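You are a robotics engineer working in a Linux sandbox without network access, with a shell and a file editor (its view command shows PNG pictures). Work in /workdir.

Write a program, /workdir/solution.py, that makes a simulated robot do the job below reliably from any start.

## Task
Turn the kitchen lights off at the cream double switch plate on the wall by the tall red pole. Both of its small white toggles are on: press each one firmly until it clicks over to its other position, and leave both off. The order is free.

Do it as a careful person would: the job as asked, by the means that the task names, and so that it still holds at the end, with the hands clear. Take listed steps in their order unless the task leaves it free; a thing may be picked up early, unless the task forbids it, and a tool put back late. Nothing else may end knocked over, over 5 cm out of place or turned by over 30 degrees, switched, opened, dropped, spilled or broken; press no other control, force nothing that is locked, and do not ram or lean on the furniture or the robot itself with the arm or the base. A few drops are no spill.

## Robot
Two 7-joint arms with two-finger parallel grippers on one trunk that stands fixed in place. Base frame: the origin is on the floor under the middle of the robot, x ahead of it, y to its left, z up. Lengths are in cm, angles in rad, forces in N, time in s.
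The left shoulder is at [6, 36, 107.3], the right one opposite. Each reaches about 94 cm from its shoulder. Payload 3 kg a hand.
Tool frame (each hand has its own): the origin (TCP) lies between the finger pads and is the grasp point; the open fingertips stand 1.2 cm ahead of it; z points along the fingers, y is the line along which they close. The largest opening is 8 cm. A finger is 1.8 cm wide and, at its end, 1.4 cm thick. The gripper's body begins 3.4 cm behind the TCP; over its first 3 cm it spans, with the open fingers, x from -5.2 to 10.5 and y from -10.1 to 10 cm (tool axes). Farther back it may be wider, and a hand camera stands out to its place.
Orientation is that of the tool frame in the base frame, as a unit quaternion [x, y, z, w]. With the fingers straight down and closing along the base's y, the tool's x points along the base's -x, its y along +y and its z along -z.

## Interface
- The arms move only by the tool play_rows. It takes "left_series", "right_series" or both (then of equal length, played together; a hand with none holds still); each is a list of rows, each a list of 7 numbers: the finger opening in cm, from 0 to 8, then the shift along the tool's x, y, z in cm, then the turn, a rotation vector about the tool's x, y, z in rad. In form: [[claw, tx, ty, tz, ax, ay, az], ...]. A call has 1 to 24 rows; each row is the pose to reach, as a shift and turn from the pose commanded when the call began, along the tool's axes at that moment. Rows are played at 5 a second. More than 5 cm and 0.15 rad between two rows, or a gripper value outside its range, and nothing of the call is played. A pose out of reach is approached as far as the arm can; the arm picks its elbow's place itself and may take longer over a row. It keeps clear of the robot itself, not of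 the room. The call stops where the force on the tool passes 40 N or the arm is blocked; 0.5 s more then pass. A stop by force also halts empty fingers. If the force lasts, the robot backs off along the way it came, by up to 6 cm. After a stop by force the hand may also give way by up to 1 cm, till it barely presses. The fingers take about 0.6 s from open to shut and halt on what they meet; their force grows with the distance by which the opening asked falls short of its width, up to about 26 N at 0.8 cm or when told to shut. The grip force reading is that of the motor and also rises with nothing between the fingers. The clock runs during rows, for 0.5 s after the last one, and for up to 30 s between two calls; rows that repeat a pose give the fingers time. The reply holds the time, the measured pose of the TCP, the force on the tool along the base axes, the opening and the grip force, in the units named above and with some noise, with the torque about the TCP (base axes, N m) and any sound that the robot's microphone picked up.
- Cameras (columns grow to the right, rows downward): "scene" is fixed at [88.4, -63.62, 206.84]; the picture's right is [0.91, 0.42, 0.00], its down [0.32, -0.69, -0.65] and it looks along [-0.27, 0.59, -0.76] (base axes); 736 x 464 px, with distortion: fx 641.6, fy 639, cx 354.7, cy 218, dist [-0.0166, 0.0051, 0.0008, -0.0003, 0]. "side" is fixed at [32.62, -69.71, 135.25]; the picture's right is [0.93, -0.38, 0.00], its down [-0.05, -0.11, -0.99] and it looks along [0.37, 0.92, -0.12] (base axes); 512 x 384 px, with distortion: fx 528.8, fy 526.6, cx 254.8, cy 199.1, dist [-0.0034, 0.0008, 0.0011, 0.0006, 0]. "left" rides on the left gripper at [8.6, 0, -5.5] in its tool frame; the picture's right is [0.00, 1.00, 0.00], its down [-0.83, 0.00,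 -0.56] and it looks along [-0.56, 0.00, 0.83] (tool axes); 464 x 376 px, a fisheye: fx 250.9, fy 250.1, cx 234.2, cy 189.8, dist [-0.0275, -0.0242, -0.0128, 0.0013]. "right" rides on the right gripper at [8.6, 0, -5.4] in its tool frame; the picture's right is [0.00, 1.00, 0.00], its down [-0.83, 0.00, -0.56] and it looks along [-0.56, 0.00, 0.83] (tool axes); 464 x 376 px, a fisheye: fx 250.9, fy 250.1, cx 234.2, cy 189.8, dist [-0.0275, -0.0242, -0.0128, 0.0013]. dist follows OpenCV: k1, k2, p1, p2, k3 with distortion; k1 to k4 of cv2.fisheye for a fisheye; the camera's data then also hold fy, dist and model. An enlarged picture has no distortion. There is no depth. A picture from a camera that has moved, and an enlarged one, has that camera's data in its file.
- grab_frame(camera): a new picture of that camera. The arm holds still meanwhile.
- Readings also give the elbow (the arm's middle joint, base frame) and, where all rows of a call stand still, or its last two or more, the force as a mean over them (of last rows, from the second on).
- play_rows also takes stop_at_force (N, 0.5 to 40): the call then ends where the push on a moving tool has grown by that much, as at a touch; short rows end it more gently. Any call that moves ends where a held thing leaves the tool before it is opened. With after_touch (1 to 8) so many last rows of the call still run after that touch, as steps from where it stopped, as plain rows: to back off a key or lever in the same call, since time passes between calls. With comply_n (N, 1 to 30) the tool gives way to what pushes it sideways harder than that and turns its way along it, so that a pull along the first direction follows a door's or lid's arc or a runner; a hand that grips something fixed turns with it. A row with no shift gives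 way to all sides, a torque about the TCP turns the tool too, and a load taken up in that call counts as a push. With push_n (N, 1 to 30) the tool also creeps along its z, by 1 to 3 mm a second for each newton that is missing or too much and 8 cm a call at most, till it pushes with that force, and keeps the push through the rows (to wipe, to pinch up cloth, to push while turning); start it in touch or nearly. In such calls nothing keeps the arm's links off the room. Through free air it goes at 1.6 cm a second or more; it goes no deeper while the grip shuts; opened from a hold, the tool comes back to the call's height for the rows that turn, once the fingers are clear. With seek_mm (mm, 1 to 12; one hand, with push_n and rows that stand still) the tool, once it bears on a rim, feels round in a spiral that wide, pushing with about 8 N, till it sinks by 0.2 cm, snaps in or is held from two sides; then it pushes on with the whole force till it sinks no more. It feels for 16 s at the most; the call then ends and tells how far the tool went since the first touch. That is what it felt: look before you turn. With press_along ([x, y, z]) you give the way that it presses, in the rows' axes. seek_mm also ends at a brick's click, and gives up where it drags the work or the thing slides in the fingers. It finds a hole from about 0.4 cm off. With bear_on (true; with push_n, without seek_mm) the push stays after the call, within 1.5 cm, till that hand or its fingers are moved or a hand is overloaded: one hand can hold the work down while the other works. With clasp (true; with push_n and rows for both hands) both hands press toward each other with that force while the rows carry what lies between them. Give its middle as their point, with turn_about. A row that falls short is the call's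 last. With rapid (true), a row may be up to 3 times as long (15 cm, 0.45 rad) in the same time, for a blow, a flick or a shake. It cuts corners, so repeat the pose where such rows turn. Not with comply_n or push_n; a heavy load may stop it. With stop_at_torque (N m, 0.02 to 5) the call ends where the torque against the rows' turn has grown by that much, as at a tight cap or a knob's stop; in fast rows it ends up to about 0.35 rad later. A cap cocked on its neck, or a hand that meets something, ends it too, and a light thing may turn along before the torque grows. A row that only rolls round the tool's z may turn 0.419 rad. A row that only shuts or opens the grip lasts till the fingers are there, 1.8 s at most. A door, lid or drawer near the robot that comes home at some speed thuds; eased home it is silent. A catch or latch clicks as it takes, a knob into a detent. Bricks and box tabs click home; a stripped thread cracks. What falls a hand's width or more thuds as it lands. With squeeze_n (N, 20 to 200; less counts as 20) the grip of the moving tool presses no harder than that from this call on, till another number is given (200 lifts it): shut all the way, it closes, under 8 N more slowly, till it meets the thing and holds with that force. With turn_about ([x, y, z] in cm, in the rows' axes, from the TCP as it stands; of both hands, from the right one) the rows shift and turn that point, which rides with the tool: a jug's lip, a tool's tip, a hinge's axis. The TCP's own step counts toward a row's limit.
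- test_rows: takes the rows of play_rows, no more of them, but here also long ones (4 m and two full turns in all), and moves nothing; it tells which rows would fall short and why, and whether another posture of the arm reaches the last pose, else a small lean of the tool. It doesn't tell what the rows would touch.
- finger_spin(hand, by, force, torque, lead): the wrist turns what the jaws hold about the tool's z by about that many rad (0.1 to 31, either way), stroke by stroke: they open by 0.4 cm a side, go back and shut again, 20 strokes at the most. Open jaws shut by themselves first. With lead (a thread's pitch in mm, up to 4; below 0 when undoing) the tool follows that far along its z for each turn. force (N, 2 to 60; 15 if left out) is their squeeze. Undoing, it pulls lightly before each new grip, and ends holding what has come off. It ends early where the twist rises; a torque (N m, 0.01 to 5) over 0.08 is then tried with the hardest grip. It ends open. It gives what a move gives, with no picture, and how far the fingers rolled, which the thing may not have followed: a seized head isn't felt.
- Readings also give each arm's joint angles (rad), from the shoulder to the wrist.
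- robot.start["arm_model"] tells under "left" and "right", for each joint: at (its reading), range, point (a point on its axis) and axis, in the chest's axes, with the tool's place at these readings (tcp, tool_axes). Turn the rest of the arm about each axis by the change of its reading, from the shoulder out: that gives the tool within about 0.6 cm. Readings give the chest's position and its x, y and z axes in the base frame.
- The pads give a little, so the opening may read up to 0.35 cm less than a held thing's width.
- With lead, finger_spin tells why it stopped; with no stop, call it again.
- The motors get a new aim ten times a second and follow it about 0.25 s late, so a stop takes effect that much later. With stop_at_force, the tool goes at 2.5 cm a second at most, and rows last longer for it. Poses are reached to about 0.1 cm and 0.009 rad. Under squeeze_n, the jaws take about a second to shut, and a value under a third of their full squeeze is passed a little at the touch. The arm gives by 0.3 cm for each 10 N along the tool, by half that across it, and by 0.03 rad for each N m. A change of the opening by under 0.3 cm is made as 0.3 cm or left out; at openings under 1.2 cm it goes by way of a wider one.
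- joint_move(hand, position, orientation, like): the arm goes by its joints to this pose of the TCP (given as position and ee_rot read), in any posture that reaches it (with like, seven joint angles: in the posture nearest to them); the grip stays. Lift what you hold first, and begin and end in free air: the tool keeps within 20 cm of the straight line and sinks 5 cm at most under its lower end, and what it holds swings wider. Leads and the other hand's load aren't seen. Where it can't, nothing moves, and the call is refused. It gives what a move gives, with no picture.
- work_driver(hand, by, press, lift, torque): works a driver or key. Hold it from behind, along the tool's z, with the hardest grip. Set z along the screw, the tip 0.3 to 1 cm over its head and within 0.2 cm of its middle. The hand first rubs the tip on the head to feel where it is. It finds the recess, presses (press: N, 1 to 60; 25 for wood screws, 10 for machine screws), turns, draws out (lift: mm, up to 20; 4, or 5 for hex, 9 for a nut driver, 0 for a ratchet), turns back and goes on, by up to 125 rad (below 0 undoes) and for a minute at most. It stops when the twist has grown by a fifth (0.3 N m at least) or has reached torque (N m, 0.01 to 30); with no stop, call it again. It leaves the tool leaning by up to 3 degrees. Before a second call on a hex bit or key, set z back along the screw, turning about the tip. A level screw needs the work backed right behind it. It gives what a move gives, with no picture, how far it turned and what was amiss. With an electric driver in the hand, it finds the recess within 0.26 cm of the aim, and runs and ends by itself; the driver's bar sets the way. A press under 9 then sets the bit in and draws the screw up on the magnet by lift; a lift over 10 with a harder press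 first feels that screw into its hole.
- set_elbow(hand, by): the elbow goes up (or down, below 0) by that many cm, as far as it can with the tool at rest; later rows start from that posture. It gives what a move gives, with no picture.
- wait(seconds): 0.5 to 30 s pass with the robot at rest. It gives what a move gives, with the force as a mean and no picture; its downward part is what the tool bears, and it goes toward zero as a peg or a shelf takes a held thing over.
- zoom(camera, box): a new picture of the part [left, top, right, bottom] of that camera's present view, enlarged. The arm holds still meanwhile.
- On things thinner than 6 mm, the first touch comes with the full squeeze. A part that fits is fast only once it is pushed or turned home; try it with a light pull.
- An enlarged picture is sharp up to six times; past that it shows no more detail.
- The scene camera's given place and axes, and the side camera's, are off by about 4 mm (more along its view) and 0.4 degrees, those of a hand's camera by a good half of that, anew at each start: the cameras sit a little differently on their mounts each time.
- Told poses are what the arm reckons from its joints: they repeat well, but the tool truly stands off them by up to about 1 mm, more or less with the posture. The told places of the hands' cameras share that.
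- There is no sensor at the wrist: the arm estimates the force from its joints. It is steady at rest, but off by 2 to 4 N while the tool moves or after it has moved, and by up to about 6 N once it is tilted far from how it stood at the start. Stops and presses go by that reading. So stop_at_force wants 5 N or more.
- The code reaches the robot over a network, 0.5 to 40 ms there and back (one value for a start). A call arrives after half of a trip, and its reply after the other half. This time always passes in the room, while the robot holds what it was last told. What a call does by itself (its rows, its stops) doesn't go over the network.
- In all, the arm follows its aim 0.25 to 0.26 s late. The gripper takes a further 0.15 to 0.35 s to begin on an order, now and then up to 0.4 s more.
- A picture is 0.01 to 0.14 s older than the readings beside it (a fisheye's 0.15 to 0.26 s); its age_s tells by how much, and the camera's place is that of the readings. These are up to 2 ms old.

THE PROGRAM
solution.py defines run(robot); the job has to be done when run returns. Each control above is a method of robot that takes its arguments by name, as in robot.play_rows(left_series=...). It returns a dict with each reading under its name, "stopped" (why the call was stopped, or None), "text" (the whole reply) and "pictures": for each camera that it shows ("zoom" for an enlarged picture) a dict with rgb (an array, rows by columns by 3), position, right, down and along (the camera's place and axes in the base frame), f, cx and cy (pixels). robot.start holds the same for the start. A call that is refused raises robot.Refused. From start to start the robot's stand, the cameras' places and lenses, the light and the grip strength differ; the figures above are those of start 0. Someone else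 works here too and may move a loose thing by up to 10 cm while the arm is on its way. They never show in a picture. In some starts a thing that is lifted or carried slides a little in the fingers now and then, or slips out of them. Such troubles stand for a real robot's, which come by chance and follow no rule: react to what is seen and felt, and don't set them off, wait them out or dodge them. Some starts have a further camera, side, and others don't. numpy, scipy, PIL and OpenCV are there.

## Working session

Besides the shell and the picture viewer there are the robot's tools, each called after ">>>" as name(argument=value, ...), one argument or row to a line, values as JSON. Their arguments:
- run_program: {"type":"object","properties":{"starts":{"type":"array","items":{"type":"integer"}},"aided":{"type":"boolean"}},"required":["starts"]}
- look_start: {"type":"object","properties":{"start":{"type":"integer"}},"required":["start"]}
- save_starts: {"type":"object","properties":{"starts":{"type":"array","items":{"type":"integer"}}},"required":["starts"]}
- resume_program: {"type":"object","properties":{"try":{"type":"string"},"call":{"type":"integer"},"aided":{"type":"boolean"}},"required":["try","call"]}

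Start 0 reads:
time: 0.0
left_position: [45.56, 16.53, 127.74]
left_ee_rot: [0.001, 1.0, 0.002, 0.001]
left_contact_force: [0.0, 0.0, 0.0]
left_torque: [0.0, 0.0, 0.0]
left_width: 8.0
left_finger_force: 0.1
left_joint angles: [0.258, -0.354, 0.159, 1.909, 0.052, 1.581, 0.407]
left_elbow: [2.5, 35.59, 139.79]
right_position: [50.48, -19.41, 132.96]
right_ee_rot: [-0.001, 1.0, 0.0, 0.0]
right_contact_force: [0.0, 0.0, 0.0]
right_torque: [0.0, 0.0, 0.0]
right_width: 8.0
right_finger_force: 0.1
right_joint angles: [0.213, -0.199, 0.122, 1.621, 0.023, 1.717, 0.335]
right_elbow: [7.5, -34.61, 139.89]
chest position: [0.01, -0.01, 107.29]
chest axes: [[1.0, 0.0, 0.0], [0.0, 1.0, 0.0], [0.0, 0.0, 1.0]]
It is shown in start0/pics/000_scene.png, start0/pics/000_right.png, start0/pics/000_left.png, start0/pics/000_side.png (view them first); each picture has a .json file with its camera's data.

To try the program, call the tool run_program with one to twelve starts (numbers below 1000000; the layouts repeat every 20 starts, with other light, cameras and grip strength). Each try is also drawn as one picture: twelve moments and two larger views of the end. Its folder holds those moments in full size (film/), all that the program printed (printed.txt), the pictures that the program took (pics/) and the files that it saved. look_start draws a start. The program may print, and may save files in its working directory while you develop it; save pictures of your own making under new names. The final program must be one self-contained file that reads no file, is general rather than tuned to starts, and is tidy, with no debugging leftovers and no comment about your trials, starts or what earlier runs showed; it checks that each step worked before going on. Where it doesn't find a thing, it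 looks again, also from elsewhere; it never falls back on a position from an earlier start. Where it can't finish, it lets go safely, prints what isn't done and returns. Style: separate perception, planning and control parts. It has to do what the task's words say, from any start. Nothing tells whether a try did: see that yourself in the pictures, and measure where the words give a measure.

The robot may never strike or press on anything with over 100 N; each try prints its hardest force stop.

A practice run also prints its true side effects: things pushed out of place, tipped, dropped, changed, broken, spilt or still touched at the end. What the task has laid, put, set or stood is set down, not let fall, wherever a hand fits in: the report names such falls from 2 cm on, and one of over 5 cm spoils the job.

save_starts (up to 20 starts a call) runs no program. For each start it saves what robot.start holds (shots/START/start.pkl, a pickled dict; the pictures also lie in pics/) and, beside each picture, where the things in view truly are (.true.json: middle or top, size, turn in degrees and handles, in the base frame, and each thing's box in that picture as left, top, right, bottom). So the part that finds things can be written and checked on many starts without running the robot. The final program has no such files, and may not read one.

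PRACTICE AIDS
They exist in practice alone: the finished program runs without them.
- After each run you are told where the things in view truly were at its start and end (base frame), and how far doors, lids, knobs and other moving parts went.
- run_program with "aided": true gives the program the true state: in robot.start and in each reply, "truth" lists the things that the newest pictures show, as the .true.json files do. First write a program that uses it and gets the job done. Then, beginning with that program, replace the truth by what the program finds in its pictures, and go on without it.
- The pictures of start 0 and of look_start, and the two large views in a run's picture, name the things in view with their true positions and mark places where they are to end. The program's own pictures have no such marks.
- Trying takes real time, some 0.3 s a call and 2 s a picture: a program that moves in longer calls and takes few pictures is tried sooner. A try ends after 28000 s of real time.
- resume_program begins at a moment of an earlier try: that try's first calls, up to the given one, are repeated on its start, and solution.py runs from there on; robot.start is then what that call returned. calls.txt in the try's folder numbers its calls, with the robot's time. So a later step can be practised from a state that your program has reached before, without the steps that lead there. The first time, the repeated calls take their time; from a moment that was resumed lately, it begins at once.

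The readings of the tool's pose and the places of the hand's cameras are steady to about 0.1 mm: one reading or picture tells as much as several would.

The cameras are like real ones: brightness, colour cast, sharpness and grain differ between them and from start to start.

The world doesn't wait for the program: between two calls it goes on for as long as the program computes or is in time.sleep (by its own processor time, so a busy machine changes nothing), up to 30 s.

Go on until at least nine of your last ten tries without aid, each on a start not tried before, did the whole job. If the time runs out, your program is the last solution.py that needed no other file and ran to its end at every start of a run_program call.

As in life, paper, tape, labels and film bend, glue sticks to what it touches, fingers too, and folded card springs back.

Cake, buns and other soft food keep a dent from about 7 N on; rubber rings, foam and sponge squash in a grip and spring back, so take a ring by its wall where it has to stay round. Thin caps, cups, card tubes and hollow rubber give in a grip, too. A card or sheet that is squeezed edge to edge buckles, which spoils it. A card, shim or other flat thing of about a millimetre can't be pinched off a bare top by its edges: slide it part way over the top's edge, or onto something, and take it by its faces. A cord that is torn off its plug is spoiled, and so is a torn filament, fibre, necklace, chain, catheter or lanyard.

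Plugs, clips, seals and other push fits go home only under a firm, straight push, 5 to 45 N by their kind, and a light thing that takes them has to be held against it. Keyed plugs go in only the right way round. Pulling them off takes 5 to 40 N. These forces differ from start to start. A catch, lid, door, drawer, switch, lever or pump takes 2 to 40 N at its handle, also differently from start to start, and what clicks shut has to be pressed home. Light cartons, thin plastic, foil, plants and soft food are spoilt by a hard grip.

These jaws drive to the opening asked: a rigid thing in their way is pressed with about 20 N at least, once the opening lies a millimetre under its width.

```bash
cd /workdir; ls -laR . | head -50; cat start0/pics/*.json
```

```text
.:
total 16
drwxr-xr-x  4 agent agent 4096 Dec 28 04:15 .
drwxr-xr-x 22 root  root  4096 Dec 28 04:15 ..
drwxr-xr-x  2 agent agent 4096 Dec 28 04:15 pics
drwxr-xr-x  3 agent agent 4096 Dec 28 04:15 start0

./pics:
total 8
drwxr-xr-x 2 agent agent 4096 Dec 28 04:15 .
drwxr-xr-x 4 agent agent 4096 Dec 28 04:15 ..

./start0:
total 12
drwxr-xr-x 3 agent agent 4096 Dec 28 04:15 .
drwxr-xr-x 4 agent agent 4096 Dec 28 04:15 ..
drwxr-xr-x 2 agent agent 4096 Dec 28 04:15 pics

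./start0/pics:
total 1264
drwxr-xr-x 2 agent agent   4096 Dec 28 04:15 .
drwxr-xr-x 3 agent agent   4096 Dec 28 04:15 ..
-rw-r--r-- 1 agent agent    271 Jan  1  1970 000_left.json
-rw-r--r-- 1 agent agent 235056 Jan  1  1970 000_left.png
-rw-r--r-- 1 agent agent    273 Jan  1  1970 000_right.json
-rw-r--r-- 1 agent agent 228770 Jan  1  1970 000_right.png
-rw-r--r-- 1 agent agent    272 Jan  1  1970 000_scene.json
-rw-r--r-- 1 agent agent 517581 Jan  1  1970 000_scene.png
-rw-r--r-- 1 agent agent    272 Jan  1  1970 000_side.json
-rw-r--r-- 1 agent agent 278667 Jan  1  1970 000_side.png
{"position": [37.14, 16.46, 133.24], "right": [0.0015, 1.0, 0.0014], "down": [0.8275, -0.0021, 0.5615], "along": [0.5615, 0.0003, -0.8275], "f": 250.9, "cx": 234.2, "cy": 189.8, "fy": 250.1, "dist": [-0.0275, -0.0242, -0.0128, 0.0013], "model": "fisheye", "age_s": 0.186}{"position": [41.9, -19.41, 138.48], "right": [-0.0019, 1.0, -0.0018], "down": [0.8281, 0.0026, 0.5605], "along": [0.5605, -0.0004, -0.8281], "f": 250.9, "cx": 234.2, "cy": 189.8, "fy": 250.1, "dist": [-0.0275, -0.0242, -0.0128, 0.0013], "model": "fisheye", "age_s": 0.165}{"position": [88.4, -63.62, 206.84], "right": [0.9076, 0.4198, 0.0], "down": [0.3197, -0.6913, -0.648], "along": [-0.272, 0.5881, -0.7617], "f": 641.6, "cx": 354.7, "cy": 218.0, "fy": 639.0, "dist": [-0.0166, 0.0051, 0.0008, -0.0003, 0], "model": "radial", "age_s": 0.077}{"position": [32.62, -69.71, 135.25], "right": [0.926, -0.3776, 0.0], "down": [-0.046, -0.1127, -0.9926], "along": [0.3748, 0.9191, -0.1217], "f": 528.8, "cx": 254.8, "cy": 199.1, "fy": 526.6, "dist": [-0.0034, 0.0008, 0.0011, 0.0006, 0], "model": "radial", "age_s": 0.07}
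```

View /workdir/start0/pics/000_scene.png

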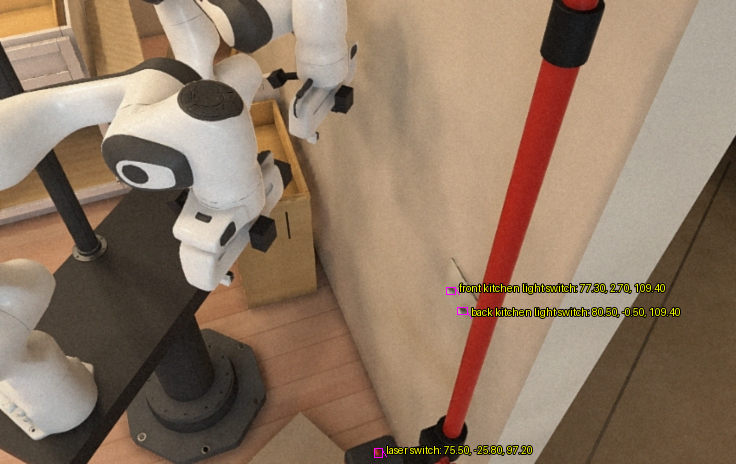

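View /workdir/start0/pics/000_right.png

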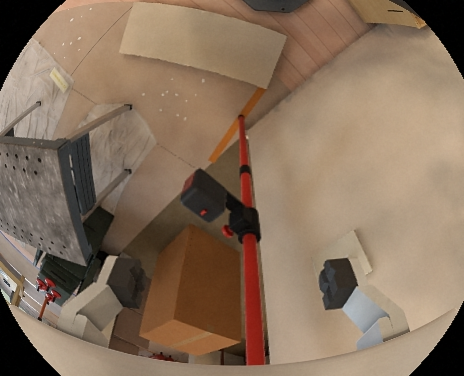

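View /workdir/start0/pics/000_left.png

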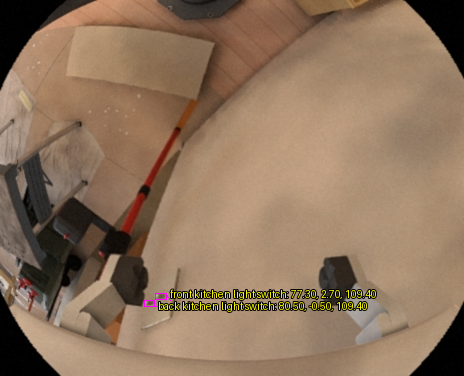

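View /workdir/start0/pics/000_side.png

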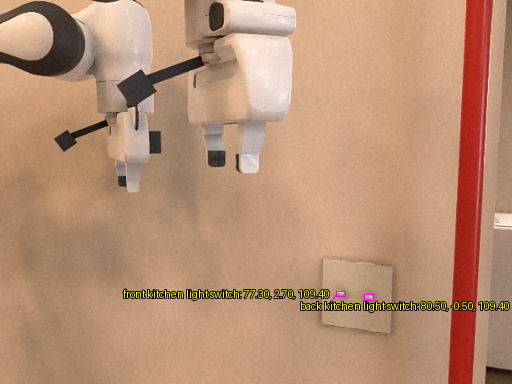

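>>> save_starts(
  starts=[0,1,2,3,4,5,6,7,8,9,10,11,12,13,14,15,16,17,18,19],
)

```text
shots/0: start.pkl, pics/000_scene.true.json, pics/000_right.true.json, pics/000_left.true.json, pics/000_side.true.json
shots/1: start.pkl, pics/000_scene.true.json, pics/000_right.true.json, pics/000_left.true.json, pics/000_side.true.json
shots/2: start.pkl, pics/000_scene.true.json, pics/000_right.true.json, pics/000_left.true.json, pics/000_side.true.json
shots/3: start.pkl, pics/000_scene.true.json, pics/000_right.true.json, pics/000_left.true.json, pics/000_side.true.json
shots/4: start.pkl, pics/000_scene.true.json, pics/000_right.true.json, pics/000_left.true.json, pics/000_side.true.json
shots/5: start.pkl, pics/000_scene.true.json, pics/000_right.true.json, pics/000_left.true.json, pics/000_side.true.json
shots/6: start.pkl, pics/000_scene.true.json, pics/000_right.true.json, pics/000_left.true.json, pics/000_side.true.json
shots/7: start.pkl, pics/000_scene.true.json, pics/000_right.true.json, pics/000_left.true.json, pics/000_side.true.json
shots/8: start.pkl, pics/000_scene.true.json, pics/000_right.true.json, pics/000_left.true.json, pics/000_side.true.json
shots/9: start.pkl, pics/000_scene.true.json, pics/000_right.true.json, pics/000_left.true.json, pics/000_side.true.json
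shots/10: start.pkl, pics/000_scene.true.json, pics/000_right.true.json, pics/000_left.true.json, pics/000_side.true.json
shots/11: start.pkl, pics/000_scene.true.json, pics/000_right.true.json, pics/000_left.true.json, pics/000_side.true.json
shots/12: start.pkl, pics/000_scene.true.json, pics/000_right.true.json, pics/000_left.true.json, pics/000_side.true.json
shots/13: start.pkl, pics/000_scene.true.json, pics/000_right.true.json, pics/000_left.true.json, pics/000_side.true.json
shots/14: start.pkl, pics/000_scene.true.json, pics/000_right.true.json, pics/000_left.true.json, pics/000_side.true.json
shots/15: start.pkl, pics/000_scene.true.json, pics/000_right.true.json, pics/000_left.true.json, pics/000_side.true.json
shots/16: start.pkl, pics/000_scene.true.json, pics/000_right.true.json, pics/000_left.true.json, pics/000_side.true.json
shots/17: start.pkl, pics/000_scene.true.json, pics/000_right.true.json, pics/000_left.true.json, pics/000_side.true.json
shots/18: start.pkl, pics/000_scene.true.json, pics/000_right.true.json, pics/000_left.true.json, pics/000_side.true.json
shots/19: start.pkl, pics/000_scene.true.json, pics/000_right.true.json, pics/000_left.true.json, pics/000_side.true.json
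```

```bash
cd /workdir; ls -R shots | head -40; nproc; free -g; python3 -c "import cv2, scipy, numpy; print(cv2.__version__, scipy.__version__, numpy.__version__)"; pip list 2>/dev/null | head -50
```

```text
shots:
0
1
10
11
12
13
14
15
16
17
18
19
2
3
4
5
6
7
8
9

shots/0:
pics
start.pkl

shots/0/pics:
000_left.json
000_left.png
000_left.true.json
000_right.json
000_right.png
000_right.true.json
000_scene.json
000_scene.png
000_scene.true.json
000_side.json
000_side.png
000_side.true.json

2
               total        used        free      shared  buff/cache   available
Mem:               3           0           3           0           0           3
Swap:              0           0           0
4.12.0 1.16.1 2.3.5
```

```bash
cd /workdir; cat shots/0/pics/*.true.json; echo; python3 -c "
import pickle
d=pickle.load(open('shots/0/start.pkl','rb'))
for k,v in d.items():
    if k=='pictures':
        for c,p in v.items(): print(c,{a:(b if a!='rgb' else b.shape) for a,b in p.items()})
    else: print(k,v)
"
```

```text
{"time_s": 0.0, "things": [{"name": "front kitchen light switch", "centre": [77.3, 2.7, 109.4], "handles": [[76.9, 2.4, 109.6]], "moves": "turns", "axis": [-0.71, 0.71, 0.0], "pivot": [77.9, 3.3, 109.0], "now": 25.0, "shut_open": [-25.0, 25.0], "box": [155, 293, 166, 299]}, {"name": "back kitchen light switch", "centre": [80.5, -0.5, 109.4], "handles": [[80.2, -0.9, 109.6]], "moves": "turns", "axis": [-0.71, 0.71, 0.0], "pivot": [81.1, 0.1, 109.0], "now": 25.0, "shut_open": [-25.0, 25.0], "box": [144, 300, 154, 306]}, {"name": "laser switch", "centre": [75.5, -25.8, 97.2], "handles": [[75.3, -25.9, 97.7]], "moves": "turns", "axis": [-0.71, 0.71, 0.0], "pivot": [75.7, -25.5, 96.5], "now": -25.0, "shut_open": [-25.0, 25.0]}]}{"time_s": 0.0, "things": [{"name":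 "front kitchen light switch", "centre": [77.3, 2.7, 109.4], "handles": [[76.9, 2.4, 109.6]], "moves": "turns", "axis": [-0.71, 0.71, 0.0], "pivot": [77.9, 3.3, 109.0], "now": 25.0, "shut_open": [-25.0, 25.0]}, {"name": "back kitchen light switch", "centre": [80.5, -0.5, 109.4], "handles": [[80.2, -0.9, 109.6]], "moves": "turns", "axis": [-0.71, 0.71, 0.0], "pivot": [81.1, 0.1, 109.0], "now": 25.0, "shut_open": [-25.0, 25.0]}, {"name": "laser switch", "centre": [75.5, -25.8, 97.2], "handles": [[75.3, -25.9, 97.7]], "moves": "turns", "axis": [-0.71, 0.71, 0.0], "pivot": [75.7, -25.5, 96.5], "now": -25.0, "shut_open": [-25.0, 25.0]}]}{"time_s": 0.0, "things": [{"name": "front kitchen light switch", "centre": [77.3, 2.7, 109.4], "handles": [[76.9, 2.4, 109.6]], "moves": "turns", "axis": [-0.71, 0.71, 0.0], "pivot": [77.9, 3.3, 109.0], "now": 25.0, "shut_open": [-25.0, 25.0], "box": [446, 287, 455, 294]}, {"name": "back kitchen light switch", "centre": [80.5, -0.5, 109.4], "handles": [[80.2, -0.9, 109.6]], "moves": "turns", "axis": [-0.71, 0.71, 0.0], "pivot": [81.1, 0.1, 109.0], "now": 25.0, "shut_open": [-25.0, 25.0], "box": [457, 307, 467, 314]}, {"name": "laser switch", "centre": [75.5, -25.8, 97.2], "handles": [[75.3, -25.9, 97.7]], "moves": "turns", "axis": [-0.71, 0.71, 0.0], "pivot": [75.7, -25.5, 96.5], "now": -25.0, "shut_open": [-25.0, 25.0], "box": [374, 448, 382, 457]}]}{"time_s": 0.0, "things": [{"name": "front kitchen light switch", "centre": [77.3, 2.7, 109.4], "handles": [[76.9, 2.4, 109.6]], "moves": "turns", "axis": [-0.71, 0.71, 0.0], "pivot": [77.9, 3.3, 109.0], "now": 25.0, "shut_open": [-25.0, 25.0], "box": [336, 291, 345, 296]}, {"name": "back kitchen light switch", "centre": [80.5, -0.5, 109.4], "handles": [[80.2, -0.9, 109.6]], "moves": "turns", "axis":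 [-0.71, 0.71, 0.0], "pivot": [81.1, 0.1, 109.0], "now": 25.0, "shut_open": [-25.0, 25.0], "box": [364, 294, 373, 300]}, {"name": "laser switch", "centre": [75.5, -25.8, 97.2], "handles": [[75.3, -25.9, 97.7]], "moves": "turns", "axis": [-0.71, 0.71, 0.0], "pivot": [75.7, -25.5, 96.5], "now": -25.0, "shut_open": [-25.0, 25.0]}]}
stopped None
text time: 0.0
left_position: [45.56, 16.53, 127.74]
left_ee_rot: [0.001, 1.0, 0.002, 0.001]
left_contact_force: [0.0, 0.0, 0.0]
left_torque: [0.0, 0.0, 0.0]
left_width: 8.0
left_finger_force: 0.1
left_joint angles: [0.258, -0.354, 0.159, 1.909, 0.052, 1.581, 0.407]
left_elbow: [2.5, 35.59, 139.79]
right_position: [50.48, -19.41, 132.96]
right_ee_rot: [-0.001, 1.0, 0.0, 0.0]
right_contact_force: [0.0, 0.0, 0.0]
right_torque: [0.0, 0.0, 0.0]
right_width: 8.0
right_finger_force: 0.1
right_joint angles: [0.213, -0.199, 0.122, 1.621, 0.023, 1.717, 0.335]
right_elbow: [7.5, -34.61, 139.89]
chest position: [0.01, -0.01, 107.29]
chest axes: [[1.0, 0.0, 0.0], [0.0, 1.0, 0.0], [0.0, 0.0, 1.0]]
time 0.0
left_position [45.56, 16.53, 127.74]
left_ee_rot [0.001, 1.0, 0.002, 0.001]
left_contact_force [0.0, 0.0, 0.0]
left_torque [0.0, 0.0, 0.0]
left_width 8.0
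left_finger_force 0.1
left_joint angles [0.258, -0.354, 0.159, 1.909, 0.052, 1.581, 0.407]
left_elbow [2.5, 35.59, 139.79]
right_position [50.48, -19.41, 132.96]
right_ee_rot [-0.001, 1.0, 0.0, 0.0]
right_contact_force [0.0, 0.0, 0.0]
right_torque [0.0, 0.0, 0.0]
right_width 8.0
right_finger_force 0.1
right_joint angles [0.213, -0.199, 0.122, 1.621, 0.023, 1.717, 0.335]
right_elbow [7.5, -34.61, 139.89]
chest position [0.01, -0.01, 107.29]
chest axes [[1.0, 0.0, 0.0], [0.0, 1.0, 0.0], [0.0, 0.0, 1.0]]
scene {'position': array([ 88.4 , -63.62, 206.84]), 'right': array([0.9076, 0.4198, 0.    ]), 'down': array([ 0.3197, -0.6913, -0.648 ]), 'along': array([-0.272 ,  0.5881, -0.7617]), 'f': 641.6, 'cx': 354.7, 'cy': 218.0, 'fy': 639.0, 'dist': array([-0.0166,  0.0051,  0.0008, -0.0003,  0.    ]), 'model': 'radial', 'age_s': 0.077, 'rgb': (464, 736, 3)}
right {'position': array([ 41.9 , -19.41, 138.48]), 'right': array([-0.0019,  1.    , -0.0018]), 'down': array([0.8281, 0.0026, 0.5605]), 'along': array([ 5.605e-01, -4.000e-04, -8.281e-01]), 'f': 250.9, 'cx': 234.2, 'cy': 189.8, 'fy': 250.1, 'dist': array([-0.0275, -0.0242, -0.0128,  0.0013]), 'model': 'fisheye', 'age_s': 0.165, 'rgb': (376, 464, 3)}
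left {'position': array([ 37.14,  16.46, 133.24]), 'right': array([0.0015, 1.    , 0.0014]), 'down': array([ 0.8275, -0.0021,  0.5615]), 'along': array([ 5.615e-01,  3.000e-04, -8.275e-01]), 'f': 250.9, 'cx': 234.2, 'cy': 189.8, 'fy': 250.1, 'dist': array([-0.0275, -0.0242, -0.0128,  0.0013]), 'model': 'fisheye', 'age_s': 0.186, 'rgb': (376, 464, 3)}
side {'position': array([ 32.62, -69.71, 135.25]), 'right': array([ 0.926 , -0.3776,  0.    ]), 'down': array([-0.046 , -0.1127, -0.9926]), 'along': array([ 0.3748,  0.9191, -0.1217]), 'f': 528.8, 'cx': 254.8, 'cy': 199.1, 'fy': 526.6, 'dist': array([-0.0034,  0.0008,  0.0011,  0.0006,  0.    ]), 'model': 'radial', 'age_s': 0.07, 'rgb': (384, 512, 3)}
arm_model {'left': {'at': [0.25779, -0.35378, 0.15917, 1.90956, 0.05149, 1.58057, 0.40596], 'range': [[-2.86234, 2.86234], [-1.72788, 1.72788], [-2.86234, 2.86234], [0.10472, 3.03687], [-2.86234, 2.86234], [-0.57596, 3.12414], [-3.64774, 2.07694]], 'point': [[6.0, 36.0, 0.0], [6.0, 36.0, 0.0], [-4.59, 38.79, 29.64], [2.47, 35.58, 32.47], [37.45, 19.96, 41.12], [37.45, 19.96, 41.12], [45.56, 16.5, 30.43]], 'axis': [[0.0, 0.0, -1.0], [0.255, 0.967, 0.0], [0.335, -0.0883, -0.9381], [0.3956, 0.9168, 0.0549], [-0.9179, 0.3967, -0.0109], [0.3967, 0.918, 0.0034], [-0.0023, -0.0027, 1.0]], 'slides': [False, False, False, False, False, False, False], 'tcp': [45.58, 16.53, 20.43], 'tool_axes': [[-1.0, 0.002, -0.0023], [0.002, 1.0, 0.0027], [0.0023, 0.0027, -1.0]]}, 'right': {'at': [0.21328, -0.19914, 0.12252, 1.62176, 0.02356, 1.71705, 0.33563], 'range': [[-2.86234, 2.86234], [-1.72788, 1.72788], [-2.86234, 2.86234], [0.10472, 3.03687], [-2.86234, 2.86234], [-0.57596, 3.12414], [-3.64774, 2.07694]], 'point': [[6.0, -36.0, 0.0], [6.0, -36.0, 0.0], [-0.11, -37.32, 30.98], [7.52, -34.64, 32.6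], [42.17, -22.29, 46.37], [42.17, -22.29, 46.37], [50.48, -19.39, 35.67]], 'axis': [[0.0, 0.0, 1.0], [-0.2116, 0.9773, 0.0], [-0.1933, -0.0419, 0.9802], [-0.3271, 0.9447, -0.0242], [0.9336, 0.327, 0.1462], [-0.3305, 0.9438, -0.0009], [0.0007, -0.0007, -1.0]], 'slides': [False, False, False, False, False, False, False], 'tcp': [50.49, -19.4, 25.67], 'tool_axes': [[-1.0, -0.0012, -0.0007], [-0.0012, 1.0, -0.0007], [0.0007, -0.0007, -1.0]]}}
```

```bash
cd /workdir; mkdir -p dev; cat > dev/sheet.py <<'E'
import pickle,json,numpy as np,cv2
for cam,sz in (('scene',(490,309)),('side',(400,300)),('left',(400,324)),('right',(400,324))):
    ims=[]
    for s in range(20):
        d=pickle.load(open(f'shots/{s}/start.pkl','rb'))
        im=cv2.resize(d['pictures'][cam]['rgb'][...,::-1],sz,interpolation=cv2.INTER_AREA) if cam in d['pictures'] else np.zeros((sz[1],sz[0],3),np.uint8)
        cv2.putText(im,str(s),(5,20),0,.7,(0,255,0),2); ims.append(im)
    n=4 if cam=='scene' else 5
    cv2.imwrite(f'dev/sheet_{cam}.png',np.vstack([np.hstack(ims[i:i+n]) for i in range(0,20,n)]))
for s in range(20):
    d=pickle.load(open(f'shots/{s}/start.pkl','rb'))
    T={}
    for c in d['pictures']:
        t=json.load(open(f'shots/{s}/pics/000_{c}.true.json'))
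        print(s,c,d['pictures'][c]['position'], json.dumps(t)[:0])
E
python3 dev/sheet.py | head -30
```

```text
0 scene [ 88.4  -63.62 206.84] 
0 right [ 41.9  -19.41 138.48] 
0 left [ 37.14  16.46 133.24] 
0 side [ 32.62 -69.71 135.25] 
1 scene [ 83.99 -31.64 183.75] 
1 right [ 42.74 -22.41 138.83] 
1 left [ 38.25  24.59 134.84] 
1 side [ 38.13 -68.78 137.43] 
2 scene [ 77.84 -48.52 184.04] 
2 right [ 48.99 -32.27 135.91] 
2 left [ 44.02  14.38 139.07] 
2 side [ 11.59 -60.6  141.21] 
3 scene [ 70.27 -59.31 168.74] 
3 right [ 44.71 -25.09 142.47] 
3 left [ 35.41  20.65 140.24] 
3 side [  1.67  57.97 136.53] 
4 scene [ 78.9  -57.66 168.38] 
4 right [ 36.15 -18.93 142.11] 
4 left [ 38.37  11.65 143.63] 
4 side [ 16.27 -64.12 137.96] 
5 scene [ 79.22 -33.2  182.05] 
5 right [ 47.5  -17.78 135.61] 
5 left [ 40.34  18.97 141.21] 
5 side [ 42.48 -63.99 140.22] 
6 scene [ 85.61 -54.11 175.01] 
6 right [ 36.73 -17.46 135.99] 
6 left [ 46.5   15.74 136.63] 
6 side [  98.4  -106.28  140.38] 
7 scene [ 78.77 -60.59 161.68] 
7 right [ 37.19 -16.35 144.17] 
```

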